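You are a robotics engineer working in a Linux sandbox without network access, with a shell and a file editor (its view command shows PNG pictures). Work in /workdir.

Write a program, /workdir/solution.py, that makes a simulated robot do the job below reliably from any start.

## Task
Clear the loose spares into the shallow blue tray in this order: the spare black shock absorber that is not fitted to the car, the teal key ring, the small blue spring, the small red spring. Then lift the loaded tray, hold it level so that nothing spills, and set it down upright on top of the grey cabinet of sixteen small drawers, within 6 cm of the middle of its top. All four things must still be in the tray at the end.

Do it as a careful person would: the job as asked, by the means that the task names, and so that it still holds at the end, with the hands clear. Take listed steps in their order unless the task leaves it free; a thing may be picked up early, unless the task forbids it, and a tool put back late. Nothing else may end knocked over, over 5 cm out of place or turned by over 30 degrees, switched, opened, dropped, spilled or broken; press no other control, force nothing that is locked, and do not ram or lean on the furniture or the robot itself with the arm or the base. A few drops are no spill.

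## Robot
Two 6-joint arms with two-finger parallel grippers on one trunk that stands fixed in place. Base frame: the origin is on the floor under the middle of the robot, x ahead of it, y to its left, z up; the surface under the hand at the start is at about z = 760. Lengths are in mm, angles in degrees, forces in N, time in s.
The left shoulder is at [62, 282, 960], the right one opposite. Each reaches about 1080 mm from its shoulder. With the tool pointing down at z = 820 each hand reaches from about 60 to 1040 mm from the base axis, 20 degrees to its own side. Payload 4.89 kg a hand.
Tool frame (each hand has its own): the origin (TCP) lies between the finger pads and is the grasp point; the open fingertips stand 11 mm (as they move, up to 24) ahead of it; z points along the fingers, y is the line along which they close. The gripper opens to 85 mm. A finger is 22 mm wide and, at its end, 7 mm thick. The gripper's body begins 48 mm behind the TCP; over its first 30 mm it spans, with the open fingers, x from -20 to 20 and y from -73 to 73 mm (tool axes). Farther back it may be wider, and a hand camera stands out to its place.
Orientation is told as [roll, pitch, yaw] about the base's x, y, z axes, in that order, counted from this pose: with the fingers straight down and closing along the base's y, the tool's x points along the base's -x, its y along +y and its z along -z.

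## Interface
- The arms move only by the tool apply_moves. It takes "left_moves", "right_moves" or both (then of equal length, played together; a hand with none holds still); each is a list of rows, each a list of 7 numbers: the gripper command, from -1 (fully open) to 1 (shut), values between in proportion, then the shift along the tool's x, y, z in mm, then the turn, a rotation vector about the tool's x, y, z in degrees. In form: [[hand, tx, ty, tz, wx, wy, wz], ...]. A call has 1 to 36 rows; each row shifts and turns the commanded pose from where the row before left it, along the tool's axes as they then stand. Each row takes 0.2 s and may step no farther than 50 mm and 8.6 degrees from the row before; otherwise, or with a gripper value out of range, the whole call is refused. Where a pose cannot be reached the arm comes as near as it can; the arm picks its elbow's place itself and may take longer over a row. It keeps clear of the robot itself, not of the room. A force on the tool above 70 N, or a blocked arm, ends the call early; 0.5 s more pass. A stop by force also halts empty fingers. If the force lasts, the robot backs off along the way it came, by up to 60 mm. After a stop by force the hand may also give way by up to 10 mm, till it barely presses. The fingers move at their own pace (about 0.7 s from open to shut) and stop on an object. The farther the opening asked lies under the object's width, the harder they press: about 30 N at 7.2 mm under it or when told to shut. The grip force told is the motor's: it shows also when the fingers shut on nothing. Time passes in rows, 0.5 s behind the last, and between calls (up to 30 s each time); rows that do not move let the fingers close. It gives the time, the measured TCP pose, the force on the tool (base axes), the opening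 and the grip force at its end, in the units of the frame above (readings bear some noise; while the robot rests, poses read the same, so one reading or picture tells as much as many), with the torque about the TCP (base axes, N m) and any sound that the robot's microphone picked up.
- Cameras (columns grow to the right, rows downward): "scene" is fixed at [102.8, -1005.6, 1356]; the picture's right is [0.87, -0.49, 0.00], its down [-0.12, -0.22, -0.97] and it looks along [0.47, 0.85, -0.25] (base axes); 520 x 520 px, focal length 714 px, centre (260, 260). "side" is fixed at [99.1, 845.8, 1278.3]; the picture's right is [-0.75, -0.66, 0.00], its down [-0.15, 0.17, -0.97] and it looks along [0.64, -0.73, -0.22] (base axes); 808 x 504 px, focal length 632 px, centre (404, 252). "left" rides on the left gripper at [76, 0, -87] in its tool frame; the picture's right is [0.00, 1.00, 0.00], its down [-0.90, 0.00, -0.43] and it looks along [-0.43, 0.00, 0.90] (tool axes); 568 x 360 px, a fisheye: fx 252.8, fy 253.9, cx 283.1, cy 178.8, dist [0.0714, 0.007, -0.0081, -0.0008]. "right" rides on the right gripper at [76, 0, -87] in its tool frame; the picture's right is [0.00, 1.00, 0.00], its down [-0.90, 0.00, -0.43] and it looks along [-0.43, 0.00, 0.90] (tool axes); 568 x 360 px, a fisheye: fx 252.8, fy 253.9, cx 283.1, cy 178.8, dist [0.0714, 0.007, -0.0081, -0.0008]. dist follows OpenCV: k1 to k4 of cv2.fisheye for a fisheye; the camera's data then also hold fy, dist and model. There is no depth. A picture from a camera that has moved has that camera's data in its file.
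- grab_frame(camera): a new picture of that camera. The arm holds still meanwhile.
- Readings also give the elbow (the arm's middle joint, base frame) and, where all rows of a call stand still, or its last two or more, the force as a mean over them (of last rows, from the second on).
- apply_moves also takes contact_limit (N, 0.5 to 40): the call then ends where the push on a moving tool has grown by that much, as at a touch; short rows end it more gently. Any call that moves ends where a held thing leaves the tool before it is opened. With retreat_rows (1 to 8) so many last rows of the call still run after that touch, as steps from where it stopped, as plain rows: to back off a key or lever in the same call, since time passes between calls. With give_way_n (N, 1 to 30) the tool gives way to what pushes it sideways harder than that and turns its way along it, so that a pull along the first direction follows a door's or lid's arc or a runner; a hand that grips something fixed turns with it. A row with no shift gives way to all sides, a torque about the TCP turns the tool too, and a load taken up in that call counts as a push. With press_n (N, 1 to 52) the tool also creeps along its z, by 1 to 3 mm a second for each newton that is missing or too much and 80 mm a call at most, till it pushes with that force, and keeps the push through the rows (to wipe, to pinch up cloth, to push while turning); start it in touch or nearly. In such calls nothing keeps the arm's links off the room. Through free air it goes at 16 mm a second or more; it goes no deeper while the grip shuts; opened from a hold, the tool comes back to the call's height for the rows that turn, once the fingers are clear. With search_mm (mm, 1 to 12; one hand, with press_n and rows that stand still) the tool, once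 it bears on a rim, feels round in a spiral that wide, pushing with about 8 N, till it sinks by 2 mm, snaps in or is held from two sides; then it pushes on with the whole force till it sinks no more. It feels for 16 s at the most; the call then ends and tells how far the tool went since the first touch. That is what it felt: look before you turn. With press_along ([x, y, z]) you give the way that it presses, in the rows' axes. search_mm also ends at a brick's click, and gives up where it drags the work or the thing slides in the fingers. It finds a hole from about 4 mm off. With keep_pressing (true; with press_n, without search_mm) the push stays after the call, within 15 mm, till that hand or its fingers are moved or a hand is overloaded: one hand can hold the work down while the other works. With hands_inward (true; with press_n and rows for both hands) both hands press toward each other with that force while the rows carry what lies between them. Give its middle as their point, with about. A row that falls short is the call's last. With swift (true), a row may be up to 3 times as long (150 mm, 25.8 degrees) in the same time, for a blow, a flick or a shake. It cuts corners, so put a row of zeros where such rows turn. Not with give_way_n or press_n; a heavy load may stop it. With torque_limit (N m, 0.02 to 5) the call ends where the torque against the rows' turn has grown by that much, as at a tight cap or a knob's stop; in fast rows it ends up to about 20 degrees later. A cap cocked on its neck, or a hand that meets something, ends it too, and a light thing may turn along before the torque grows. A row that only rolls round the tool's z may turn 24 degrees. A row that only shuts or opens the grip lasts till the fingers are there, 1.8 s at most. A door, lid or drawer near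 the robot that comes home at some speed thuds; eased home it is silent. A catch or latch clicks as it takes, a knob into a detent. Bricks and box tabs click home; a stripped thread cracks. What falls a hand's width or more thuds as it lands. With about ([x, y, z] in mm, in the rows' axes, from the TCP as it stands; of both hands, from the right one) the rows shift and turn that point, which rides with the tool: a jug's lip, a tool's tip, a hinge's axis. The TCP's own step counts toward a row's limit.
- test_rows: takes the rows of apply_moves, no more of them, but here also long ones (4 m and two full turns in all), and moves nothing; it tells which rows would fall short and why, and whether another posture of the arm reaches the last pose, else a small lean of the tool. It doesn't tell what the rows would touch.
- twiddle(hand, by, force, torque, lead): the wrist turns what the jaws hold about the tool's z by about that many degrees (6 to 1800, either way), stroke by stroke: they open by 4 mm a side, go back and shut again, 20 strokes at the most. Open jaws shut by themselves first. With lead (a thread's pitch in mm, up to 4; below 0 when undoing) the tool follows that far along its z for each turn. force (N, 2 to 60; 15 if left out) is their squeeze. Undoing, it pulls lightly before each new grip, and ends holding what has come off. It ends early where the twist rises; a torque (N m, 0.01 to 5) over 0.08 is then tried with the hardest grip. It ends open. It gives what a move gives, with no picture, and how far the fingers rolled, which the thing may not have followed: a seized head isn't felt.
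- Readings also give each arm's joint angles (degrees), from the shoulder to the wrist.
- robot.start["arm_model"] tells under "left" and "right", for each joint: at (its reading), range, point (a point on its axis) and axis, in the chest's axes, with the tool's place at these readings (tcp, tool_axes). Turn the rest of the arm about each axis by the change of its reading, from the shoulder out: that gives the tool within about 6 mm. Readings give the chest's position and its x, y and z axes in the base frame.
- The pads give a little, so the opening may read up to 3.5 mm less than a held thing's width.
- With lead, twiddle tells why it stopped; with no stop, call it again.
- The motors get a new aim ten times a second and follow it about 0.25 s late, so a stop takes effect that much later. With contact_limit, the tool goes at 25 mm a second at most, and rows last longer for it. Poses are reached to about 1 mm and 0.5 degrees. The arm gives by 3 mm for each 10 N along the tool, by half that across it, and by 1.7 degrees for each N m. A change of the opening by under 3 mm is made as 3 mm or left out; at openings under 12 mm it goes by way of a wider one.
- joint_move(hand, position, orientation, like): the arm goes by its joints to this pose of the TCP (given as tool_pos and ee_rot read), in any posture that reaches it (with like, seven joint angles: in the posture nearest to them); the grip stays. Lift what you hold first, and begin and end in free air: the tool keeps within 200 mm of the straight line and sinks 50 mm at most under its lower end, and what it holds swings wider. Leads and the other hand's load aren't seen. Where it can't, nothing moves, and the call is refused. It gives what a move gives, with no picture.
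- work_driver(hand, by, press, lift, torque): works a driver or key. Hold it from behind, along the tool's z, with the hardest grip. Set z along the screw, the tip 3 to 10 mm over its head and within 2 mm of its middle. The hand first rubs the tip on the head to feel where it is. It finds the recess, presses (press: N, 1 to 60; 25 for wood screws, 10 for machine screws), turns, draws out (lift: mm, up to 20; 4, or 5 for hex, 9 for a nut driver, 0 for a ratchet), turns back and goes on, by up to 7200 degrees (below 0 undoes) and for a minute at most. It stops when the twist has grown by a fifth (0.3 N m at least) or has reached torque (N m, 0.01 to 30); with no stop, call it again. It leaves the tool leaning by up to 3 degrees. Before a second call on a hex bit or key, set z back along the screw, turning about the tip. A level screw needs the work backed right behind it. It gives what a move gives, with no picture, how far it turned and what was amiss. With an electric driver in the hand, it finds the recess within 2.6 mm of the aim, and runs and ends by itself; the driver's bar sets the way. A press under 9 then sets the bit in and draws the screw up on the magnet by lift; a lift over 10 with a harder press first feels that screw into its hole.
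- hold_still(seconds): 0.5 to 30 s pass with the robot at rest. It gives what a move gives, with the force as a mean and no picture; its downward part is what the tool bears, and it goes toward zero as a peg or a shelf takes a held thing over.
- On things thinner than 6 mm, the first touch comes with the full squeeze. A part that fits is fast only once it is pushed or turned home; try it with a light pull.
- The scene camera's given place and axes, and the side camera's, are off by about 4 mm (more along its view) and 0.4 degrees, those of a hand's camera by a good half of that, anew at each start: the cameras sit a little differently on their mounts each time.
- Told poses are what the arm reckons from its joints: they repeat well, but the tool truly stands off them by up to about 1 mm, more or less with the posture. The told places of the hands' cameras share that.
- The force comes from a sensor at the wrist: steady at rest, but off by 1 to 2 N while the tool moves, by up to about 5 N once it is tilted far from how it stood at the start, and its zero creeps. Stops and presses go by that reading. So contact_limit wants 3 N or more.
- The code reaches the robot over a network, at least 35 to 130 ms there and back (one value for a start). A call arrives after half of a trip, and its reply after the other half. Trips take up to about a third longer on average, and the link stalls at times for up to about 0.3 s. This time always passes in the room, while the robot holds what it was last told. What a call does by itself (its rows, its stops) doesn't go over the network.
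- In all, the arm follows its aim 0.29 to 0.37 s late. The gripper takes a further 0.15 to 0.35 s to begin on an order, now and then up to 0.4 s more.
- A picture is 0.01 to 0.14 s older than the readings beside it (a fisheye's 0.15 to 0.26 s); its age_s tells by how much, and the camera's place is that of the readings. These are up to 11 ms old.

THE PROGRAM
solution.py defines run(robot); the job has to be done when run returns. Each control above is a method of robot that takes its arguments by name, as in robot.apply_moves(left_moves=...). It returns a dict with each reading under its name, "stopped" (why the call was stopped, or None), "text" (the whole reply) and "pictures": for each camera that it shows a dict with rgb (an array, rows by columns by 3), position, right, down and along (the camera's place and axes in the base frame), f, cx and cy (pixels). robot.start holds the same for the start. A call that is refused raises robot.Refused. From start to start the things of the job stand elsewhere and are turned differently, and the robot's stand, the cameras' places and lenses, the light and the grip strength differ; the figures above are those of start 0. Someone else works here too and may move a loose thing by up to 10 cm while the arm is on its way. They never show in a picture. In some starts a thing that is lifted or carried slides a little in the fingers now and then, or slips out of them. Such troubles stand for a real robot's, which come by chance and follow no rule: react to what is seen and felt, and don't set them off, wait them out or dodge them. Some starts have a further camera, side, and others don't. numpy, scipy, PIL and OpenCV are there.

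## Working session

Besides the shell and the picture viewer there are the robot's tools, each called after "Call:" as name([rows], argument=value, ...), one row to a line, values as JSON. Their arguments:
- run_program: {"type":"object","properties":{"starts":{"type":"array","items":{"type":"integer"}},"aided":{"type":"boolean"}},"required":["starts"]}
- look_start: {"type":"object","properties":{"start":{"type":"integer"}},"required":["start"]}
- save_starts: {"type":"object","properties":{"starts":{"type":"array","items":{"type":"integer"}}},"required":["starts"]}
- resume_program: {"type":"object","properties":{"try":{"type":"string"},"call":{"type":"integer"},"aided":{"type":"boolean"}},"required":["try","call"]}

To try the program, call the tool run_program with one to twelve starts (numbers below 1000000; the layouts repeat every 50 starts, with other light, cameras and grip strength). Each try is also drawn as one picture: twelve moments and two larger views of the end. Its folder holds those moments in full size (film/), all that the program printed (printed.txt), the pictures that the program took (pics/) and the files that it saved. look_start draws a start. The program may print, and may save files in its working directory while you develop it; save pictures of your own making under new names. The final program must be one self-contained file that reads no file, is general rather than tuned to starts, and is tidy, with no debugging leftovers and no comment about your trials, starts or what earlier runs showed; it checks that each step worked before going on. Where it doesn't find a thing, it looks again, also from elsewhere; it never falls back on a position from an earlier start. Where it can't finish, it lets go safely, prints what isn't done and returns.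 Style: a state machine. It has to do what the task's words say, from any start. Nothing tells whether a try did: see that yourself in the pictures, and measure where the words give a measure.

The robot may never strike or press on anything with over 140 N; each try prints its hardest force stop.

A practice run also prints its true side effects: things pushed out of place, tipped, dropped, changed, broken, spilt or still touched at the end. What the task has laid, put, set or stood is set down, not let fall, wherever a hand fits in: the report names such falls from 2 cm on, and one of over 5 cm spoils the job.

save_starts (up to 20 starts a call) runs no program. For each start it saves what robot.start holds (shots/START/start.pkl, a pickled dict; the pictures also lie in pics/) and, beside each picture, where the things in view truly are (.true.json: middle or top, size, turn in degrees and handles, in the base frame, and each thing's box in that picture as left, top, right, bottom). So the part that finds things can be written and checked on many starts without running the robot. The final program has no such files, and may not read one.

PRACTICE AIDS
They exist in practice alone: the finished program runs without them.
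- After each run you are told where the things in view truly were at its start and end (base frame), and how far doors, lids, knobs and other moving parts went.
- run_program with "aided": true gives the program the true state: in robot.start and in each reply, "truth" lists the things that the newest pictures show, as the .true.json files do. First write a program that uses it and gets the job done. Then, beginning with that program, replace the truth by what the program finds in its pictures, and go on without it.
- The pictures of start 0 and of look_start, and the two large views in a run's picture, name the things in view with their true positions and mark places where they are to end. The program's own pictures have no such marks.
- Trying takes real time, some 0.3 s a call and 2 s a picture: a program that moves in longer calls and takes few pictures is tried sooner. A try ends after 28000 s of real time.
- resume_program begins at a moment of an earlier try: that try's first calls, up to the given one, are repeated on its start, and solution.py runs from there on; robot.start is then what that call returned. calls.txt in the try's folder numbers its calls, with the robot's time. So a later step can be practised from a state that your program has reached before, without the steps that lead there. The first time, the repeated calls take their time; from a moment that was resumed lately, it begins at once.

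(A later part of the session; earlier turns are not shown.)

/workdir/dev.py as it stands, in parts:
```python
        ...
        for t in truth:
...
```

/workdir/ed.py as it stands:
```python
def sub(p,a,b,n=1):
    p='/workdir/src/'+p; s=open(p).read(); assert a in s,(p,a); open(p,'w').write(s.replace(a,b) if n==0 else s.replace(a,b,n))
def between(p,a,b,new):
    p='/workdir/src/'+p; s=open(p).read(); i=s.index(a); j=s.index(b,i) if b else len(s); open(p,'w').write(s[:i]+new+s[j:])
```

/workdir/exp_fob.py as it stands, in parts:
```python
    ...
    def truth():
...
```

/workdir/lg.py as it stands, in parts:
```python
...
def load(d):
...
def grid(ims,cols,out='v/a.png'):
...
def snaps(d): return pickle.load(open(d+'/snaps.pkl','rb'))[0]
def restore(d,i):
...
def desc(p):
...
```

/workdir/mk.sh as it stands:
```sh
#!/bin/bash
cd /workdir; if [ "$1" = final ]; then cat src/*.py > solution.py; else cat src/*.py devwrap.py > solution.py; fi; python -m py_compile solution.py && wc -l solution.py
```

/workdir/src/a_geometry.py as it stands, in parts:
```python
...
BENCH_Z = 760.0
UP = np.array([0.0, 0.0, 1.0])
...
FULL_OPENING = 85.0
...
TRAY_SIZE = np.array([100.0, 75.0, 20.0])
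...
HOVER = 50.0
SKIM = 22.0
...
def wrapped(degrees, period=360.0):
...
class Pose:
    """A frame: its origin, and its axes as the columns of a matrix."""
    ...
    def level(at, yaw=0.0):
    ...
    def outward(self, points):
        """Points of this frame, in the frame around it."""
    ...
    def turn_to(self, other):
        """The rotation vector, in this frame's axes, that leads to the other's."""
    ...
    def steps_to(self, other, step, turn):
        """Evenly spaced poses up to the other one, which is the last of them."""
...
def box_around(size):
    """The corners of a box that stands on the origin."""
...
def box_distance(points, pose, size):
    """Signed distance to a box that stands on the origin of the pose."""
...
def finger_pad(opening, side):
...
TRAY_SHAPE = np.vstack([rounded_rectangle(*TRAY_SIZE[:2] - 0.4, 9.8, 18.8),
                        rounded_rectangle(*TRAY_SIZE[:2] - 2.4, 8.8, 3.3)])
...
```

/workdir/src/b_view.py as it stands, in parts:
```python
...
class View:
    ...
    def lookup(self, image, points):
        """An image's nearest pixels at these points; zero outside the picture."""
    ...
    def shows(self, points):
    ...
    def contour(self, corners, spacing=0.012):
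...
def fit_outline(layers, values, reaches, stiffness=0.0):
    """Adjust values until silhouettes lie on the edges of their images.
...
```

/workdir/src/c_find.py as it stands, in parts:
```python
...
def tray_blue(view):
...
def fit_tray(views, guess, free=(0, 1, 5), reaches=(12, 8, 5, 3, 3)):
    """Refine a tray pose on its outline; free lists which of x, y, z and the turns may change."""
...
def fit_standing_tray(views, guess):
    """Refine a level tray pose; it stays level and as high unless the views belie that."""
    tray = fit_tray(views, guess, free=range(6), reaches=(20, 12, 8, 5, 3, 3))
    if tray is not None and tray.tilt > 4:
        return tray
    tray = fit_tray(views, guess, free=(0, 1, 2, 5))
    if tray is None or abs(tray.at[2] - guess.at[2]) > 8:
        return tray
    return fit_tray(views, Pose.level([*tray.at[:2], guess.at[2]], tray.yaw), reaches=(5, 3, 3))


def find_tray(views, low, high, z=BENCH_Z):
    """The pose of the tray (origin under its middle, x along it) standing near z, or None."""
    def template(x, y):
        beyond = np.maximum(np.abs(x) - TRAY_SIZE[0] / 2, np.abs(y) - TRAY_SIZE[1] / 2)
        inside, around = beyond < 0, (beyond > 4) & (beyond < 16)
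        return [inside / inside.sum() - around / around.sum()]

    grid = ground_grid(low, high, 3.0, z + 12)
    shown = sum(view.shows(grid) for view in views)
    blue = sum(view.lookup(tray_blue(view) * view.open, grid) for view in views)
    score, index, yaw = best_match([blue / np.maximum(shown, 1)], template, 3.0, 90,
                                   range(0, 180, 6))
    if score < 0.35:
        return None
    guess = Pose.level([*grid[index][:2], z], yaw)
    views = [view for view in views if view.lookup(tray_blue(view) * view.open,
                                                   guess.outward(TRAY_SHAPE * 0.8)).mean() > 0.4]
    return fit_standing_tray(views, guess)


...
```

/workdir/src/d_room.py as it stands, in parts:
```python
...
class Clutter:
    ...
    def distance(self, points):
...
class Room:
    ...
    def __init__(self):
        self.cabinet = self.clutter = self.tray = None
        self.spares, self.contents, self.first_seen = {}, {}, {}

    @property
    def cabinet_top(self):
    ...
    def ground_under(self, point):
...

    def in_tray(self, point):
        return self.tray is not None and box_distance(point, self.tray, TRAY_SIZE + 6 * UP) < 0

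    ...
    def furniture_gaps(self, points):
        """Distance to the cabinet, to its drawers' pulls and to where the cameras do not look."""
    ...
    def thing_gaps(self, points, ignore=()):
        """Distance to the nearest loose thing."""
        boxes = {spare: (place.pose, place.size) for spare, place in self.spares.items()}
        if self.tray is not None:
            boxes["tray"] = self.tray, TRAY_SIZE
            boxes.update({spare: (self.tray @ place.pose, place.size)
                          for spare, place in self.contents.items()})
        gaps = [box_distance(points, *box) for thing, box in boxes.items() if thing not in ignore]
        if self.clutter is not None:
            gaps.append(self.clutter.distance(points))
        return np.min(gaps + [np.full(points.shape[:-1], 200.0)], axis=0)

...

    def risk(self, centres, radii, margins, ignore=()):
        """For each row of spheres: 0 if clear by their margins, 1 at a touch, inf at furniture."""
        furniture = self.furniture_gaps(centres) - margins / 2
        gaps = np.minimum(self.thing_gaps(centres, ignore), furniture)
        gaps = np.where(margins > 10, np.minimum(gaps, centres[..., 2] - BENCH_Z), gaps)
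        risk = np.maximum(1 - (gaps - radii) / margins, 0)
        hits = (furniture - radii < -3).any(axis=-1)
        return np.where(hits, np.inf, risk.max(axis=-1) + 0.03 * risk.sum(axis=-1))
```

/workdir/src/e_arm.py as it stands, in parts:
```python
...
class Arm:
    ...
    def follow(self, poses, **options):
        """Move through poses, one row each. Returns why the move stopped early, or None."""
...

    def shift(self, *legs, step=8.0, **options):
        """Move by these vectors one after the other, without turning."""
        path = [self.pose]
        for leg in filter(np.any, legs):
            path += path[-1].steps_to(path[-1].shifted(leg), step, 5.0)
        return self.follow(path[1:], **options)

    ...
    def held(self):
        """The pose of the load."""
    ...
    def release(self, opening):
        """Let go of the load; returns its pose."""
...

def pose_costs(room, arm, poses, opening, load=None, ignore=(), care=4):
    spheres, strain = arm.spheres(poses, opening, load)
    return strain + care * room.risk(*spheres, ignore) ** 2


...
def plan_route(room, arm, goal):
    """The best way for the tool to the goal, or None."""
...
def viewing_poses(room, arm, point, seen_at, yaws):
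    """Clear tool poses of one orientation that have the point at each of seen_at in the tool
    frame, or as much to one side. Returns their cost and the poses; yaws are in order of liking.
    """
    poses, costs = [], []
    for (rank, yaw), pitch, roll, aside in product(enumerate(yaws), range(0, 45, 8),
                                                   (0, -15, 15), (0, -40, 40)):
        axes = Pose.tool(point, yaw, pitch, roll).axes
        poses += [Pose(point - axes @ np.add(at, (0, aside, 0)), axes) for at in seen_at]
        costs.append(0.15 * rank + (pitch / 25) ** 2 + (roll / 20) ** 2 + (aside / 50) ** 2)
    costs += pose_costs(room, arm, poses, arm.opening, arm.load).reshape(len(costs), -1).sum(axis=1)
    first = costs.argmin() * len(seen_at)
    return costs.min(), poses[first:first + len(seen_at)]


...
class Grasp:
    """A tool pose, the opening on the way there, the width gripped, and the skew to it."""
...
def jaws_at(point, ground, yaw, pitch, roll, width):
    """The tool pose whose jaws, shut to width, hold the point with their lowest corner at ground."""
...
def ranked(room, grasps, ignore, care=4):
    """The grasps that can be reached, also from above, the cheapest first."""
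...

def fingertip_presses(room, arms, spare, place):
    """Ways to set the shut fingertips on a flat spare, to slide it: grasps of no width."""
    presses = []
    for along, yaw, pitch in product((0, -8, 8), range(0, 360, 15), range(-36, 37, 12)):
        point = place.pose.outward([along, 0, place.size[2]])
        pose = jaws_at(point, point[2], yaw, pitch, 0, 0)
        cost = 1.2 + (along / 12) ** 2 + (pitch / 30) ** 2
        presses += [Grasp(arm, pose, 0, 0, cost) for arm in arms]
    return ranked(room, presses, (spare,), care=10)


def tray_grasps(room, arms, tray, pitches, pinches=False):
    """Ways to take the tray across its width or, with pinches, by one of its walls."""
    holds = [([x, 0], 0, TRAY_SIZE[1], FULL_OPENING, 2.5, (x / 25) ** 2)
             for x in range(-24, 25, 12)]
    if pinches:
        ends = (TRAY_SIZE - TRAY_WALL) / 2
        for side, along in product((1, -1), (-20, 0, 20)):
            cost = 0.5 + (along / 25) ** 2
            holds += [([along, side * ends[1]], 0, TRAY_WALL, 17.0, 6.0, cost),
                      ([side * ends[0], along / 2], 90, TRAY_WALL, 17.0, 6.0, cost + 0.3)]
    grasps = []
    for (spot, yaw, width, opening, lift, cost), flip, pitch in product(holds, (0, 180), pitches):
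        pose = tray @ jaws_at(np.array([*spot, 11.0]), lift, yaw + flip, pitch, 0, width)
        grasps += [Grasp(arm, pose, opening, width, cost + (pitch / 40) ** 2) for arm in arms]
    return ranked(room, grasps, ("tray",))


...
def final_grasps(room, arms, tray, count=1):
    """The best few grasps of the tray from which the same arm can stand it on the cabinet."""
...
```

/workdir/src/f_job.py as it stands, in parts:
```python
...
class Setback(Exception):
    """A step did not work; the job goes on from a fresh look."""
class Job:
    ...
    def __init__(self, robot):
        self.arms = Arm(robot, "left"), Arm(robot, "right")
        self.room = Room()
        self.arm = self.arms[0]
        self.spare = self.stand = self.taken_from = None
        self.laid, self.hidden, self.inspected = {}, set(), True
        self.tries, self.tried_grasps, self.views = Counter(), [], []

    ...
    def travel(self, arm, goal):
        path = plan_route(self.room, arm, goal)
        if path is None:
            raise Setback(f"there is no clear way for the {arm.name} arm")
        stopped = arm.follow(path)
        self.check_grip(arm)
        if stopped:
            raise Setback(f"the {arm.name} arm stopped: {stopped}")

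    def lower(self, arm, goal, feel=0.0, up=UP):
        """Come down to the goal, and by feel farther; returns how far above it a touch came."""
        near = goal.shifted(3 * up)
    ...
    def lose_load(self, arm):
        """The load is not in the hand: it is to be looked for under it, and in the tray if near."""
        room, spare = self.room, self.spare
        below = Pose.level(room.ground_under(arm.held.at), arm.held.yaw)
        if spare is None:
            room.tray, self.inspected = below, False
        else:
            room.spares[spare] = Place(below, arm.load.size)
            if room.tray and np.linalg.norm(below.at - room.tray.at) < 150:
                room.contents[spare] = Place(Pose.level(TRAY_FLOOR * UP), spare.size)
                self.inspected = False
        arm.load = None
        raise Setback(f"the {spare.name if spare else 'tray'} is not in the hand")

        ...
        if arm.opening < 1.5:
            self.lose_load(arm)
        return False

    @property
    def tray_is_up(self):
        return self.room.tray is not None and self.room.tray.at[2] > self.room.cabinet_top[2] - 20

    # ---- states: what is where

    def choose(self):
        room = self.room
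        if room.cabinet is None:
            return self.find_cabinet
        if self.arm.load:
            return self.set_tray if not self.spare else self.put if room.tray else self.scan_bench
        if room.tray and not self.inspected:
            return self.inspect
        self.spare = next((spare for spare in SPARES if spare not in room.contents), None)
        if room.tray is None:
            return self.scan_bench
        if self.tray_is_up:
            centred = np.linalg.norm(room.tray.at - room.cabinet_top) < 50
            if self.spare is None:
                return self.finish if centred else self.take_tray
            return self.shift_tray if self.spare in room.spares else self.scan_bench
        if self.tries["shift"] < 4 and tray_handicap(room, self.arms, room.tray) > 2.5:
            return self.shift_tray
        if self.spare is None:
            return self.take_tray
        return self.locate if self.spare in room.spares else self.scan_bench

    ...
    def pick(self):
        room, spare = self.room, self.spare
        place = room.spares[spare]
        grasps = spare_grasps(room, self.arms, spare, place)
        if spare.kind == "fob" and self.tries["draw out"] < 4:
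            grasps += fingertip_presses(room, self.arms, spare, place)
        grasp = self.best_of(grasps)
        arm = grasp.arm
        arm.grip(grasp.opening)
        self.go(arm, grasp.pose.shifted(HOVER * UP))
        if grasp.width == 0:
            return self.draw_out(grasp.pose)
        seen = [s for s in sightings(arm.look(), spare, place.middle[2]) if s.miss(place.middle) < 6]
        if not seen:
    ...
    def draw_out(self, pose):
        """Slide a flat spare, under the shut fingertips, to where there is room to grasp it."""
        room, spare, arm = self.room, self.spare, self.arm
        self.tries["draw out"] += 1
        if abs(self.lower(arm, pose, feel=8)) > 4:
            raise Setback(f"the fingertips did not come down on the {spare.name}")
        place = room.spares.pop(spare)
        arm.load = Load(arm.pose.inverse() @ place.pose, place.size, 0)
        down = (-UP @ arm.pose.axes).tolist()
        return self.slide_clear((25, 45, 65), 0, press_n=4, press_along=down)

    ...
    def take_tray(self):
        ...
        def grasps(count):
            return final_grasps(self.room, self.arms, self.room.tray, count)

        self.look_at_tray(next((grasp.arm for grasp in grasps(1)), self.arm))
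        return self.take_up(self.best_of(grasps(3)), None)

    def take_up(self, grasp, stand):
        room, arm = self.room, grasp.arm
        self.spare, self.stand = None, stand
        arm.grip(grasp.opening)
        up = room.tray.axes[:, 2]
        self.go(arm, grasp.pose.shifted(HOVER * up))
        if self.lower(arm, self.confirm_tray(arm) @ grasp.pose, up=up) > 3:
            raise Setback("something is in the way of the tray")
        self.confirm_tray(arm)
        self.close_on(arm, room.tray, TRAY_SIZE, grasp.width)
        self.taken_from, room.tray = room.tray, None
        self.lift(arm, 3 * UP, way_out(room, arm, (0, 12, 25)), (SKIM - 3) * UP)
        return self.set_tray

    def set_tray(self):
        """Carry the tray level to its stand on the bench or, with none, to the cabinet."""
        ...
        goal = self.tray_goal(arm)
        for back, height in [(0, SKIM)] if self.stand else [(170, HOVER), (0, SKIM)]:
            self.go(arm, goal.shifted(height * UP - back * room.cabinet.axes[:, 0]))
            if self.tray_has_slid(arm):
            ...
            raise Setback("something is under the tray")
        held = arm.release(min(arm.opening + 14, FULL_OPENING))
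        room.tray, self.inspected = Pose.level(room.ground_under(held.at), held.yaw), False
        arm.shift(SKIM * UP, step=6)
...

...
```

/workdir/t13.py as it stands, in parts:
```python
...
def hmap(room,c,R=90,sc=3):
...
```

View /workdir/v/a.png

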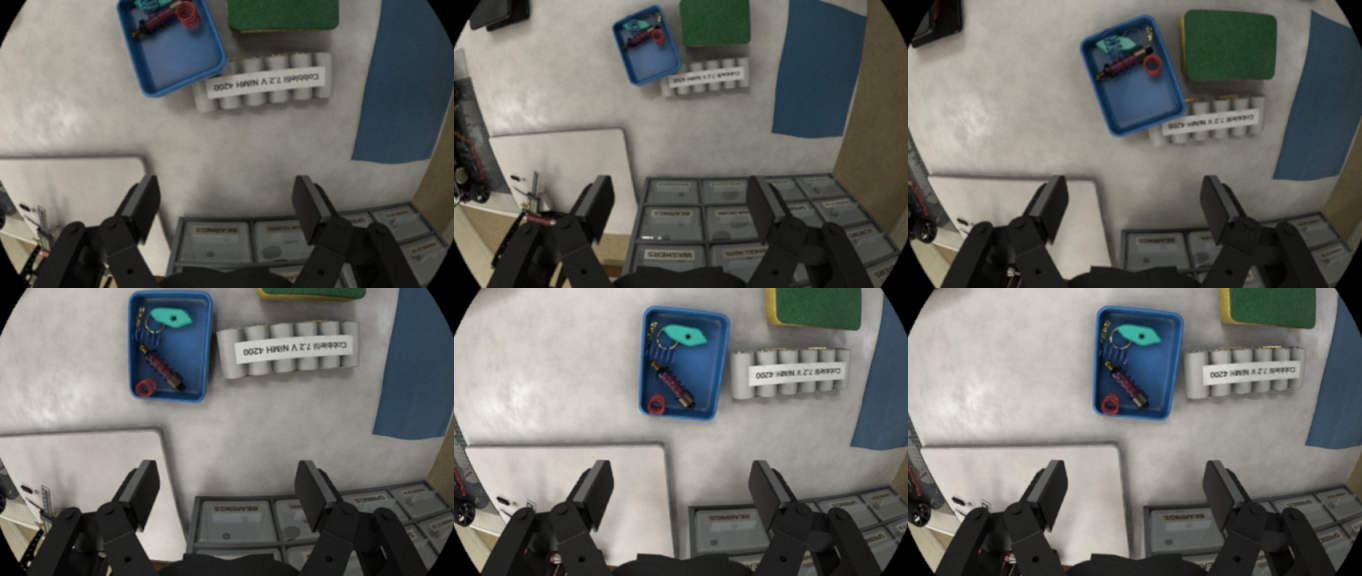

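```bash
cd /workdir; cat > t35.py <<'E'
from t13 import *
ims=[]
for d in ('runs/019_start66','runs/019_start54','runs/019_start53','runs/019_start72','runs/017_start50','runs/017_start26'):
    V=load(d); S=snaps(d)
    T=[t for v in V for t in v.e['truth'] or [] if 'batter' in t['name'] or 'pack' in t['name']]
    T=[t for t in T if t['centre'][1]>0]
    print(d,[(t['name'],t['centre'],t.get('size'),t.get('yaw')) for t in (T[0],T[-1])])
    k=[i for i,s in enumerate(S) if s['tag'] in('take_tray','shift_tray')][1 if '019' in d else 0]
    r=restore(d,k).room; t=T[0]; im,P=hmap(r,np.array(t['centre']),130,1)
    pose=Pose.level(t['centre'],t['yaw'])
    cv2.polylines(im,[np.array([P(q) for q in pose.outward(box_around(np.array(t['size'])))[[0,2,6,4]]])],True,(0,0,255),1)
    ims.append(cv2.resize(im,None,fx=1.3,fy=1.3))
grid(ims,3)
E
python t35.py
```

```text
runs/019_start66 [('battery pack', [718.0, 120.0, 771.0], [137.0, 46.0, 23.0], -82.0), ('battery pack', [717.0, 124.0, 771.0], [137.0, 46.0, 23.0], -81.0)]
runs/019_start54 [('battery pack', [668.0, 170.0, 771.0], [137.0, 46.0, 23.0], -82.0), ('battery pack', [668.0, 170.0, 771.0], [137.0, 46.0, 23.0], -82.0)]
runs/019_start53 [('battery pack', [668.0, 170.0, 771.0], [137.0, 46.0, 23.0], -82.0), ('battery pack', [668.0, 170.0, 771.0], [137.0, 46.0, 23.0], -82.0)]
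runs/019_start72 [('battery pack', [718.0, 220.0, 771.0], [137.0, 46.0, 23.0], -82.0), ('battery pack', [718.0, 220.0, 771.0], [137.0, 46.0, 23.0], -82.0)]
runs/017_start50 [('battery pack', [718.0, 220.0, 771.0], [137.0, 46.0, 23.0], -82.0), ('battery pack', [718.0, 220.0, 771.0], [137.0, 46.0, 23.0], -82.0)]
runs/017_start26 [('battery pack', [668.0, 120.0, 771.0], [137.0, 46.0, 23.0], -82.0), ('battery pack', [668.0, 120.0, 771.0], [137.0, 46.0, 23.0], -82.0)]
```

View /workdir/v/a.png

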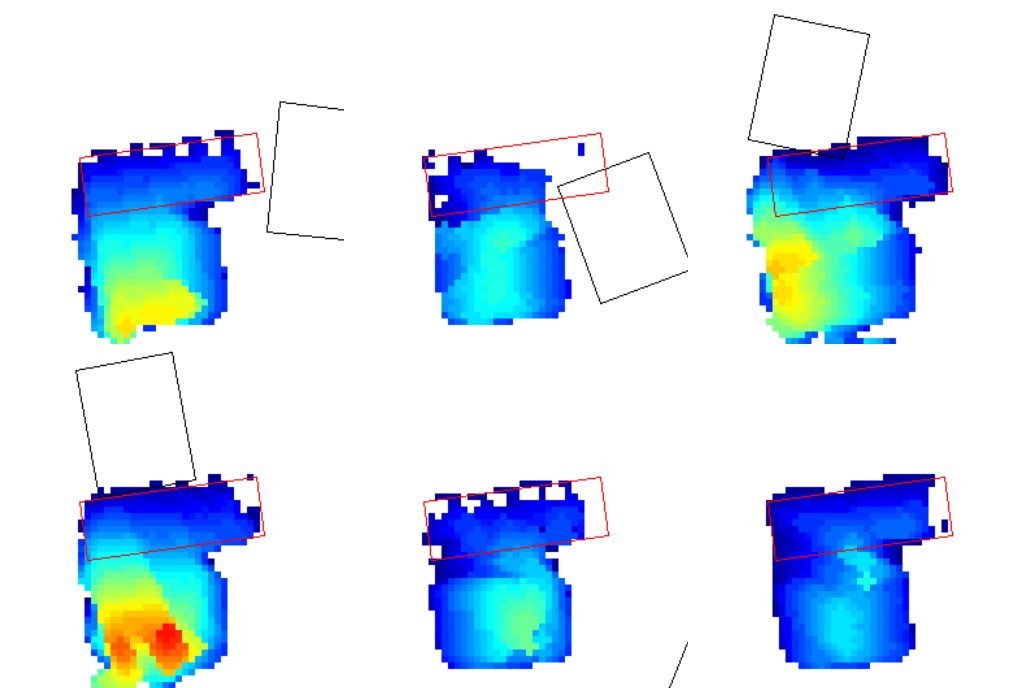

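```bash
cd /workdir; cat > t36.py <<'E'
from t13 import *
d='runs/019_start54'; V=load(d)
for i,v in enumerate(V):
    if i>=50 and v.e['state'] in('inspect','shift_tray') and 'parts tray' in v.truth and i<100:
        t=v.truth['parts tray'][0]; c=np.array(t['centre'])
        g=Pose.level([*c[:2],760],t['yaw'])
        f=find_tray([v],c-190,c+190)
        a=fit_tray([v],g,free=range(6),reaches=(20,12,8,5,3,3)); b=fit_tray([v],g,free=range(6),reaches=(30,20,12,8,5,3,3))
        print(i,v.origin.round(),f and desc(f),'|',a and desc(a),'|',b and desc(b))
E
python t36.py
```

```text
50 [643. 133. 961.] [647.56  79.35 720.88] yaw 110.0 tilt 17.7 | [627.49  85.82 771.32] yaw -159.3 tilt 16.7 | [627.51  85.8  771.27] yaw -159.3 tilt 16.7
51 [ 635.  134. 1077.] [626.83  86.38 774.94] yaw 20.7 tilt 17.1 | [626.83  86.38 774.94] yaw -159.3 tilt 17.1 | [626.83  86.38 774.94] yaw -159.3 tilt 17.1
52 [601.  88. 976.] None | [627.1   85.97 773.26] yaw -159.5 tilt 16.1 | [627.1   85.97 773.26] yaw -159.5 tilt 16.1
53 [ 640.  -34. 1091.] [626.95  85.33 775.23] yaw 20.6 tilt 15.9 | [626.95  85.33 775.23] yaw -159.4 tilt 15.9 | [626.95  85.33 775.23] yaw -159.4 tilt 15.8
54 [601.  86. 977.] None | [627.07  86.51 773.23] yaw -159.5 tilt 16.2 | [627.07  86.51 773.23] yaw -159.5 tilt 16.2
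55 [ 550.  206. 1091.] [626.05  86.38 772.85] yaw 19.6 tilt 15.2 | [626.06  86.38 772.83] yaw -160.4 tilt 15.2 | [626.06  86.38 772.83] yaw -160.4 tilt 15.2
84 [600.  86. 974.] None | [627.46  85.71 772.93] yaw -159.5 tilt 16.1 | [627.46  85.71 772.93] yaw -159.5 tilt 16.1
85 [ 589.   86. 1090.] None | [626.31  86.14 775.82] yaw -159.5 tilt 16.4 | [626.31  86.14 775.82] yaw -159.5 tilt 16.4
86 [ 639.  -35. 1089.] [626.8   84.89 775.08] yaw 20.5 tilt 16.0 | [626.8   84.89 775.08] yaw -159.5 tilt 16.0 | [626.8   84.89 775.08] yaw -159.5 tilt 16.0
87 [600.  86. 977.] None | [627.13  86.72 773.06] yaw -159.5 tilt 16.2 | [627.13  86.72 773.06] yaw -159.5 tilt 16.2
88 [ 551.  206. 1092.] [625.88  86.61 772.83] yaw 19.6 tilt 15.2 | [625.88  86.61 772.83] yaw -160.4 tilt 15.2 | [625.88  86.61 772.83] yaw -160.4 tilt 15.2
89 [600.  87. 975.] None | [626.84  85.7  773.2 ] yaw -159.5 tilt 16.2 | [626.84  85.7  773.2 ] yaw -159.5 tilt 16.2
```

```bash
cd /workdir; python - <<'E'
from ed import *
between('c_find.py','def fit_tray(','def find_tray','''def tray_match(views, guess, free, reaches):
    """Refine a tray pose on its outline; free lists which of x, y, z and the turns may change.

    Returns the share of the outline that fits, and the pose.
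    """
    def moved(values):
        change = np.zeros(6)
        change[list(free)] = values
        spin = Rotation.from_rotvec(change[3:], degrees=True).as_matrix()
        return guess @ Pose(change[:3], spin)

    layers = [(view, view.blueness, view.open, lambda values: moved(values).outward(TRAY_SHAPE))
              for view in views]
    values, share = fit_outline(layers, np.zeros(len(free)), reaches, stiffness=0.02)
    return share, moved(values)


def fit_tray(views, guess, free=(0, 1, 5), reaches=(12, 8, 5, 3, 3)):
    share, tray = tray_match(views, guess, free, reaches)
    return tray if share > 0.65 else None


def fit_standing_tray(views, guess):
    """Refine a level tray pose; it stays level and as high unless the views belie that."""
    fits = [tray_match(views, Pose.level(guess.at, guess.yaw + turn), range(6), (20, 12, 8, 5, 3, 3))
            for turn in (0, 90)]
    share, tray = max(fits, key=lambda fit: fit[0] * (fit[1].at[2] > guess.at[2] - 8))
    if share > 0.65 and tray.tilt > 4:
        return tray
    tray = fit_tray(views, guess, free=(0, 1, 2, 5))
    if tray is None or abs(tray.at[2] - guess.at[2]) > 8:
        return tray
    return fit_tray(views, Pose.level([*tray.at[:2], guess.at[2]], tray.yaw), reaches=(5, 3, 3))


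''')
E
python t36.py | cut -d'|' -f1; cat > t37.py <<'E'
from t13 import *
n=bad=0
for d in sorted(glob.glob('runs/%s*'%sys.argv[1])):
    V=load(d); S=snaps(d)
    for i,v in enumerate(V):
        if v.e['state'] in('inspect','put','take_tray') and 'parts tray' in v.truth:
            t=v.truth['parts tray'][0]; c=np.array(t['centre'])
            if v.origin[2]-c[2]<150 or not v.shows(c[None])[0]: continue
            f=find_tray([v],c-190,c+190,1060 if c[2]>1000 else 760); n+=1
            if f is None or np.linalg.norm(f.outward(10*UP)-c)>6 or abs(f.tilt-t.get('tilt',0))>4 or abs(wrapped(f.yaw-t['yaw'],180))>4:
                bad+=1; print(d,i,v.e['state'],'h%.0f'%(v.origin[2]-c[2]),f and desc(f),c,t['yaw'],t.get('tilt'))
print(n,bad)
E
(python t37.py 017 > v/o1.txt & python t37.py 018 > v/o2.txt; wait); cut -c1-170 v/o1.txt v/o2.txt | tail -40
```

```text
50 [643. 133. 961.] [627.51  85.81 771.29] yaw -159.3 tilt 16.7 
51 [ 635.  134. 1077.] [626.83  86.38 774.94] yaw 20.7 tilt 17.1 
52 [601.  88. 976.] None 
53 [ 640.  -34. 1091.] [626.95  85.33 775.23] yaw 20.6 tilt 15.9 
54 [601.  86. 977.] None 
55 [ 550.  206. 1091.] [626.05  86.38 772.85] yaw 19.6 tilt 15.2 
84 [600.  86. 974.] None 
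85 [ 589.   86. 1090.] None 
86 [ 639.  -35. 1089.] [626.8   84.89 775.08] yaw 20.5 tilt 16.0 
87 [600.  86. 977.] None 
88 [ 551.  206. 1092.] [625.88  86.61 772.83] yaw 19.6 tilt 15.2 
89 [600.  87. 975.] None 
runs/017_start25 20 put h164 [578.13  37.4  761.67] yaw 171.2 tilt 27.5 [575.  42. 770.] -9.0 0
runs/017_start28 48 put h150 None [528. -50. 770.] -98.0 0
runs/017_start29 20 put h160 [595.66  66.39 759.86] yaw -2.6 tilt 7.2 [596.  67. 770.] 177.0 0
136 3
runs/018_start52 45 put h162 None [627.  33. 770.] 14.0 0
runs/018_start55 56 inspect h194 None [656.  97. 770.] 21.0 0
runs/018_start55 64 inspect h302 [656.48 235.12 955.02] yaw 99.2 tilt 55.2 [666.  96. 770.] 18.0 0
runs/018_start55 65 inspect h310 [664.08  94.56 761.08] yaw 17.4 tilt 5.0 [666.  96. 770.] 18.0 0
runs/018_start55 66 inspect h295 [683.99  76.01 716.05] yaw 104.2 tilt 39.8 [666.  96. 770.] 18.0 0
152 5
```

```bash
cd /workdir; cat > t38.py <<'E'
from t13 import *
import dev
ims=[]
ofs=dev.fit_standing_tray
def spy(views,guess):
    print('   guess',desc(guess),len(views),[('%.2f'%s,desc(p)) for s,p in (tray_match(views, Pose.level(guess.at, guess.yaw + turn), range(6), (20, 12, 8, 5, 3, 3)) for turn in (0,90))]); spy.g=guess
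    return ofs(views,guess)
dev.fit_standing_tray=spy
for d,idx in (('runs/019_start54',(52,85)),('runs/018_start55',(56,64,65,66))):
    V=load(d)
    for i in idx:
        v=V[i]; t=v.truth['parts tray'][0]; c=np.array(t['centre']); print(d,i,c,t['yaw']); spy.g=None
        f=find_tray([v],c-190,c+190); im=np.ascontiguousarray(v.rgb[:,:,::-1])
        if spy.g: cv2.polylines(im,[v.contour(spy.g.outward(TRAY_SHAPE)).astype(np.int32)],True,(0,255,255),1)
        ims.append(im)
grid([cv2.resize(i,None,fx=0.8,fy=0.8,interpolation=cv2.INTER_AREA) for i in ims],3)
E
python t38.py
```

```text
runs/019_start54 52 [624.  85. 783.] -159.0
   guess [629.  87. 760.] yaw 18.0 tilt 0.0 0 [('0.00', '[629.  87. 760.] yaw 18.0 tilt 0.0'), ('0.00', '[629.  87. 760.] yaw 108.0 tilt 0.0')]
runs/019_start54 85 [624.  85. 783.] -159.0
   guess [626.  87. 760.] yaw 18.0 tilt 0.0 0 [('0.00', '[626.  87. 760.] yaw 18.0 tilt 0.0'), ('0.00', '[626.  87. 760.] yaw 108.0 tilt 0.0')]
runs/018_start55 56 [656.  97. 770.] 21.0
   guess [667. 108. 760.] yaw 114.0 tilt 0.0 0 [('0.00', '[667. 108. 760.] yaw 114.0 tilt 0.0'), ('0.00', '[667. 108. 760.] yaw -156.0 tilt 0.0')]
runs/018_start55 64 [666.  96. 770.] 18.0
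   guess [665.  92. 760.] yaw 18.0 tilt 0.0 1 [('0.96', '[672.25  61.68 717.9 ] yaw 19.9 tilt 9.5'), ('1.00', '[656.48 235.12 955.02] yaw 99.2 tilt 55.2')]
runs/018_start55 65 [666.  96. 770.] 18.0
   guess [665.  95. 760.] yaw 18.0 tilt 0.0 1 [('1.00', '[664.08  94.56 761.08] yaw 17.4 tilt 5.0'), ('0.93', '[668.85 122.43 821.18] yaw 107.2 tilt 41.1')]
runs/018_start55 66 [666.  96. 770.] 18.0
   guess [680.  95. 760.] yaw 102.0 tilt 0.0 1 [('0.83', '[683.99  76.01 716.05] yaw 104.2 tilt 39.8'), ('0.85', '[705.1  -61.61 625.87] yaw -155.8 tilt 28.9')]
```

View /workdir/v/a.png

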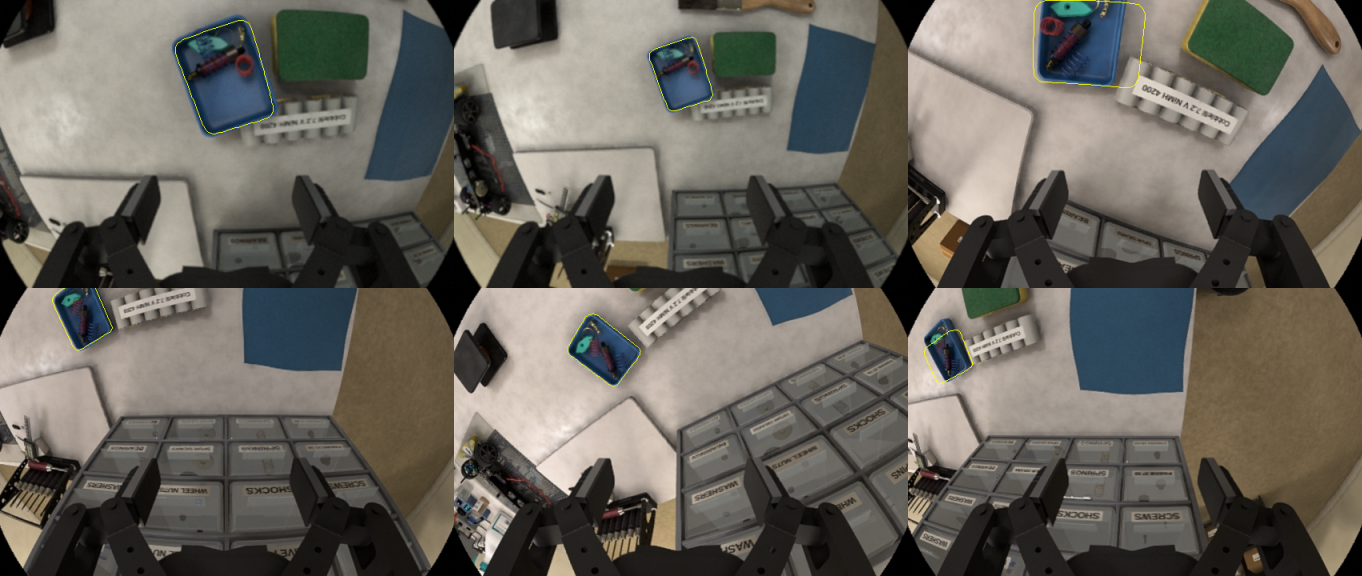

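```bash
cd /workdir; cp src_old4/c_find.py src/c_find.py; python - <<'E'
from ed import *
sub('c_find.py','''    if tray is not None and tray.tilt > 4:
        return tray
''','''    if tray is not None and tray.tilt > 4:
        lowest = tray.outward(box_around(TRAY_SIZE))[:, 2].min() - guess.at[2]
        if -12 < lowest < 30:
            return tray
''')
sub('c_find.py','''    views = [view for view in views if view.lookup(tray_blue(view) * view.open,
                                                   guess.outward(TRAY_SHAPE * 0.8)).mean() > 0.4]
''','''    walls = guess.outward(np.vstack([TRAY_SHAPE * part for part in (0.8, 0.88, 0.96)]))
    views = [view for view in views if view.lookup(tray_blue(view) * view.open, walls).mean() > 0.3]
''')
E
python t36.py | cut -d'|' -f1; (python t37.py 017 > v/o1.txt & python t37.py 01[89] > v/o2.txt; wait); cut -c1-170 v/o1.txt v/o2.txt | tail -40
```

```text
50 [643. 133. 961.] None 
51 [ 635.  134. 1077.] [626.83  86.38 774.94] yaw 20.7 tilt 17.1 
52 [601.  88. 976.] [627.1   85.97 773.26] yaw 20.5 tilt 16.1 
53 [ 640.  -34. 1091.] [626.95  85.33 775.23] yaw 20.6 tilt 15.9 
54 [601.  86. 977.] [627.07  86.51 773.23] yaw 20.5 tilt 16.2 
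55 [ 550.  206. 1091.] [626.05  86.38 772.85] yaw 19.6 tilt 15.2 
84 [600.  86. 974.] [627.46  85.71 772.93] yaw 20.5 tilt 16.1 
85 [ 589.   86. 1090.] [626.31  86.14 775.82] yaw 20.5 tilt 16.4 
86 [ 639.  -35. 1089.] [626.8   84.89 775.08] yaw 20.5 tilt 16.0 
87 [600.  86. 977.] [627.13  86.72 773.06] yaw 20.5 tilt 16.2 
88 [ 551.  206. 1092.] [625.88  86.61 772.83] yaw 19.6 tilt 15.2 
89 [600.  87. 975.] [626.84  85.7  773.2 ] yaw 20.5 tilt 16.2 
runs/017_start28 48 put h150 None [528. -50. 770.] -98.0 0
runs/017_start29 20 put h160 [595.66  66.39 759.86] yaw -2.6 tilt 7.2 [596.  67. 770.] 177.0 0
136 2
runs/018_start52 45 put h162 None [627.  33. 770.] 14.0 0
runs/018_start55 56 inspect h194 None [656.  97. 770.] 21.0 0
runs/018_start55 64 inspect h302 [669.72  74.45 735.08] yaw 18.6 tilt 0.0 [666.  96. 770.] 18.0 0
runs/018_start55 65 inspect h310 [664.08  94.56 761.08] yaw 17.4 tilt 5.0 [666.  96. 770.] 18.0 0
runs/018_start55 66 inspect h295 [717.75 -71.55 610.17] yaw 108.1 tilt 0.0 [666.  96. 770.] 18.0 0
runs/019_start54 50 inspect h178 None [624.  85. 783.] -159.0 16
runs/019_start54 277 inspect h154 [648.14 106.37 737.56] yaw 110.4 tilt 0.0 [624.  85. 783.] -159.0 16
356 7
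```

```bash
cd /workdir; python - <<'E'
from ed import *
sub('c_find.py','''    if tray is None or abs(tray.at[2] - guess.at[2]) > 8:
''','''    if tray is None or abs(max(tray.at[2], BENCH_Z) - guess.at[2]) > 8:
''')
# felt obstacles
sub('d_room.py','''        self.spares, self.contents, self.first_seen = {}, {}, {}
''','''        self.spares, self.contents, self.first_seen = {}, {}, {}
        self.felt = []
''')
sub('d_room.py','''    def in_tray(self, point):''','''    def note_touch(self, arm):
        """Take it that something which the cameras have missed lies under the fingertips."""
        for side in (1, -1):
            tip = arm.pose.outward(finger_pad(arm.opening, side)[::2].mean(axis=0))
            self.felt.append((Pose.level(tip - 25 * UP, arm.pose.yaw), (30, 8, 25)))

    def in_tray(self, point):''')
sub('d_room.py','''        if self.clutter is not None:
            gaps.append(self.clutter.distance(points))
''','''        gaps += [box_distance(points, *box) for box in self.felt]
        if self.clutter is not None:
            gaps.append(self.clutter.distance(points))
''')
sub('d_room.py','''    def risk(self, centres, radii, margins, ignore=()):
        """For each row of spheres: 0 if clear by their margins, 1 at a touch, inf at furniture."""
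        furniture = self.furniture_gaps(centres) - margins / 2
        gaps = np.minimum(self.thing_gaps(centres, ignore), furniture)
''','''    def risk(self, centres, radii, margins, ignore=(), berth=0):
        """For each row of spheres: 0 if clear by their margins, 1 at a touch, inf at furniture.

        Loose things count as larger by the berth.
        """
        furniture = self.furniture_gaps(centres) - margins / 2
        gaps = np.minimum(self.thing_gaps(centres, ignore) - berth, furniture)
''')
sub('e_arm.py','''def pose_costs(room, arm, poses, opening, load=None, ignore=(), care=4):
    spheres, strain = arm.spheres(poses, opening, load)
    return strain + care * room.risk(*spheres, ignore) ** 2
''','''def pose_costs(room, arm, poses, opening, load=None, ignore=(), care=4, berth=0):
    spheres, strain = arm.spheres(poses, opening, load)
    return strain + care * room.risk(*spheres, ignore, berth) ** 2
''')
sub('e_arm.py','''    costs += pose_costs(room, arm, poses, arm.opening, arm.load).reshape(len(costs), -1).sum(axis=1)
''','''    nearness = pose_costs(room, arm, poses, arm.opening, arm.load, berth=8)
    costs += nearness.reshape(len(costs), -1).sum(axis=1)
''')
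sub('f_job.py','''        if stopped:
            raise Setback(f"the {arm.name} arm stopped: {stopped}")
''','''        if stopped:
            self.room.note_touch(arm)
            arm.back_off([start, *path])
            raise Setback(f"the {arm.name} arm stopped: {stopped}")
''')
sub('f_job.py','''        path = plan_route(self.room, arm, goal)
''','''        start, path = arm.pose, plan_route(self.room, arm, goal)
''')
sub('e_arm.py','''    def shift(self, *legs''','''    def back_off(self, path):
        """Go a little way back along a path on which the arm has stopped."""
        passed = np.argmin([np.linalg.norm([pose.at - self.pose.at, self.pose.turn_to(pose)])
                            for pose in path])
        self.follow(self.pose.steps_to(path[max(passed - 3, 0)], 12.0, 4.0))

    def shift(self, *legs''')
sub('f_job.py','''            raise Setback("something is in the way of the tray")
''','''            room.note_touch(arm)
            raise Setback("something is in the way of the tray")
''')
# set down again after a fall
sub('f_job.py','''        self.laid, self.hidden, self.inspected = {}, set(), True
''','''        self.laid, self.hidden, self.inspected, self.tray_fell = {}, set(), True, False
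''')
sub('f_job.py','''            room.tray, self.inspected = below, False
''','''            room.tray, self.inspected, self.tray_fell = below, False, True
''')
sub('f_job.py','''            centred = np.linalg.norm(room.tray.at - room.cabinet_top) < 50
            if self.spare is None:
                return self.finish if centred else self.take_tray
''','''            if self.spare is None:
                return self.finish if self.tray_is_well_set() else self.take_tray
''')
sub('f_job.py','''    # ---- states: what is where
''','''    def tray_is_well_set(self):
        """Whether it stands level near the middle; if it fell there, it is set down once more."""
        room, fell, self.tray_fell = self.room, self.tray_fell, False
        return np.linalg.norm(room.tray.at - room.cabinet_top) < 50 and room.tray.tilt < 8 and not fell

    # ---- states: what is where
''')
sub('f_job.py','''        held = arm.release(min(arm.opening + 14, FULL_OPENING))
''','''        held, self.tray_fell = arm.release(min(arm.opening + 14, FULL_OPENING)), False
''')
# presses for any cornered spare
between('e_arm.py','def fingertip_presses','def tray_grasps','''def fingertip_presses(room, arms, spare, place):
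    """Ways to set the shut fingertips on a spare, to slide it: grasps of no width.

    This suits the flat key ring; for the round spares it is a last resort.
    """
    presses = []
    for along, yaw, pitch in product((0, -1, 1), range(0, 360, 15), range(-48, 49, 12)):
        point = place.pose.outward(place.size * [0.18 * along, 0, 1])
        pose = jaws_at(point, point[2], yaw, pitch, 0, 0)
        cost = (1.2 if spare.kind == "fob" else 15) + 0.45 * along ** 2 + (pitch / 30) ** 2
        presses += [Grasp(arm, pose, 0, 0, cost) for arm in arms]
    return ranked(room, presses, (spare,), care=10)


''')
sub('f_job.py','''        if spare.kind == "fob" and self.tries["draw out"] < 4:
''','''        if self.tries["draw out", spare] < 4:
''')
sub('f_job.py','''        self.tries["draw out"] += 1
''','''        self.tries["draw out", spare] += 1
''')
sub('f_job.py','"""Slide a flat spare, under','"""Slide a spare, under')
E
python - <<'E'
import sys; sys.path.insert(0,'/workdir')
from dev import *
print(finger_pad(85,1), finger_pad(85,1)[::2].mean(axis=0))
E
grep -h "grasp cost" runs/01[5-9]*/log.txt | awk '{print $3}' | sort -n | tail -12 | tr '\n' ' '
```

```text
[[-11.    42.5   11.04]
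 [-11.    42.5  -25.96]
 [-11.    49.5   11.04]
 [-11.    49.5  -25.96]
 [ 11.    42.5   11.04]
 [ 11.    42.5  -25.96]
 [ 11.    49.5   11.04]
 [ 11.    49.5  -25.96]] [ 0.   46.   11.04]
3.1 3.1 3.1 3.1 3.1 3.3 3.3 4.4 4.4 4.5 5.7 6.0 
```

```bash
cd /workdir; python - <<'E'
from ed import *
between('f_job.py','    def tray_is_well_set','    # ---- states: what is where','')
sub('f_job.py','''            if self.spare is None:
                return self.finish if self.tray_is_well_set() else self.take_tray
''','''            centred = np.linalg.norm(room.tray.at - room.cabinet_top) < 50
            if self.spare is None:
                return self.finish if centred and not self.tray_fell else self.take_tray
''')
sub('f_job.py','''        held, self.tray_fell = arm.release(min(arm.opening + 14, FULL_OPENING)), False
''','''        held = arm.release(min(arm.opening + 14, FULL_OPENING))
''')
sub('f_job.py','''            return final_grasps(self.room, self.arms, self.room.tray, count)

''','''            return final_grasps(self.room, self.arms, self.room.tray, count)

        self.tray_fell = False
''')
sub('f_job.py','''        for back, height in [(0, SKIM)] if self.stand else [(170, HOVER), (0, SKIM)]:
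''','''        direct = self.stand or room.ground_under(arm.held.at)[2] > BENCH_Z
        for back, height in [(0, SKIM)] if direct else [(170, HOVER), (0, SKIM)]:
''')
E
python - <<'E'
import glob,re
n=0;lost=[]
for f in sorted(glob.glob('/workdir/runs/0*/log.txt')):
    L=open(f).read().splitlines(); 
    if not any(l.startswith('== put') for l in L): continue
    t0=None; last=None
    for i,l in enumerate(L):
        m=re.search(r'#\d+ apply \w n(\d+) t(\d+) \[(\S+) (\S+) (\S+)\].* w (\S+) (\S+)',l)
        if m:
            t=int(m[2]); 
            if m[1]=='1' and float(m[7])>15 and float(m[6])>5: t0=t; p0=m.group(3,4); n+=1
            last=(t,m.group(3,4,5),l)
        if 'is not in the hand' in l and 'INJECTED' not in ''.join(L[i-3:i]) and t0:
            st=[x for x in L[:i] if x.startswith('==')][-1]
            tray=[x for x in L[:i] if 'noted tray' in x][-1].split(']')[0].split('[')[1]
            print(f[14:-8],st[3:22].ljust(20),'dt',last[0]-t0,'from',p0,'at',last[1],'tray',tray)
print(n)
E
```

```text
006_start0 pick key ring cpu 9  dt 43 from ('580.9', '34.2') at ('893.1', '69.8', '856.8') tray 586.3 47.7 760.0
008_start0 pick key ring cpu 9  dt 1 from ('904.2', '71.3') at ('904.0', '71.4', '821.8') tray 586.3 48.1 760.0
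009_start11 pick key ring cpu 9  dt 25 from ('621.8', '-185.6') at ('794.2', '-105.5', '847.9') tray 634.0 -171.9 760.0
011_start3 pick key ring cpu 1  dt 52 from ('836.4', '-281.6') at ('963.7', '-33.3', '805.4') tray 532.2 -7.9 760.0
013_start0 pick key ring cpu 1  dt 61 from ('883.8', '-231.4') at ('910.5', '69.8', '806.0') tray 585.9 47.7 760.0
013_start1 pick key ring cpu 3  dt 42 from ('883.2', '-275.2') at ('842.5', '-120.5', '798.7') tray 671.3 -19.2 760.0
013_start13 pick key ring cpu 3  dt 41 from ('884.0', '-328.4') at ('897.3', '-86.8', '797.9') tray 716.2 -111.8 760.0
013_start13 pick key ring cpu 3  dt 70 from ('884.0', '-328.4') at ('894.3', '-173.6', '804.7') tray 716.2 -111.8 760.0
013_start17 pick key ring cpu 5  dt 71 from ('884.7', '-224.6') at ('903.7', '43.6', '805.6') tray 610.6 41.0 760.0
013_start2 pick blue spring cp  dt 37 from ('836.8', '16.9') at ('790.5', '168.8', '792.6') tray 627.8 33.0 760.0
014_start0 pick key ring cpu 1  dt 63 from ('882.0', '-261.4') at ('906.7', '77.3', '805.8') tray 586.4 47.8 760.0
014_start0 pick key ring cpu 1  dt 100 from ('882.0', '-261.4') at ('906.3', '66.0', '802.1') tray 586.4 47.8 760.0
014_start14 pick key ring cpu 1  dt 56 from ('884.4', '-222.4') at ('939.8', '21.6', '805.7') tray 504.0 61.0 760.0
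014_start7 pick key ring cpu 1  dt 2 from ('924.1', '-7.3') at ('924.1', '-7.4', '841.1') tray 689.7 36.7 760.0
014_start9 pick key ring cpu 1  dt 1 from ('858.5', '-12.1') at ('858.5', '-12.1', '834.1') tray 523.4 25.1 760.0
015_start15 put shock absorber   dt 7 from ('884.6', '-328.4') at ('614.1', '-84.5', '876.6') tray 612.9 -35.6 760.0
015_start18 pick key ring cpu 3  dt 62 from ('882.8', '-280.3') at ('915.9', '6.9', '804.9') tray 654.6 -6.8 760.0
015_start18 pick key ring cpu 3  dt 2 from ('907.1', '16.5') at ('907.2', '16.4', '831.2') tray 654.6 -6.8 760.0
015_start20 pick key ring cpu 1  dt 51 from ('833.6', '-328.1') at ('958.7', '-60.3', '806.4') tray 472.7 -60.0 760.0
015_start23 put shock absorber   dt 5 from ('833.6', '-231.0') at ('716.1', '-160.0', '865.7') tray 653.4 -73.0 760.0
015_start24 put key ring cpu 33  dt 4 from ('941.0', '-32.3') at ('857.5', '-30.6', '854.3') tray 490.3 -20.7 760.0
015_start24 pick blue spring cp  dt 1 from ('646.6', '29.3') at ('646.5', '29.4', '831.7') tray 487.4 -19.2 760.0
017_start26 pick blue spring cp  dt 46 from ('859.6', '-96.8') at ('578.1', '-53.7', '793.3') tray 466.2 -68.8 760.0
017_start29 put key ring cpu 17  dt 4 from ('855.6', '-37.6') at ('722.2', '-1.8', '863.5') tray 597.2 68.6 760.0
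017_start64 set_tray  cpu 28     dt 4 from ('503.3', '63.7') at ('557.9', '107.6', '859.6') tray 501.7 62.7 760.0
017_start67 set_tray  cpu 38     dt 10 from ('803.9', '205.8') at ('421.2', '39.2', '970.0') tray 803.6 207.1 760.0
017_start67 put key ring cpu 51  dt 4 from ('921.7', '9.0') at ('814.1', '12.8', '856.4') tray 429.2 47.6 760.0
017_start67 put blue spring cpu  dt 4 from ('659.3', '-106.1') at ('600.7', '-58.0', '852.8') tray 427.7 45.0 760.0
018_start55 set_tray  cpu 28     dt 6 from ('657.7', '97.1') at ('761.6', '313.3', '1129.8') tray 656.9 97.2 760.0
018_start69 pick key ring cpu 1  dt 58 from ('835.1', '-229.5') at ('806.8', '14.0', '797.9') tray 573.4 55.0 760.0
343
```

```bash
cd /workdir; ./mk.sh; grep -n "_DROPS = " devwrap.py; awk 'length>100{print FILENAME": "FNR": "length}' src/*.py
```

```text
1960 solution.py
19:_DROPS = [0]; _RNG = []
src/d_room.py: 50: 103
src/e_arm.py: 265: 101
src/f_job.py: 322: 101
```

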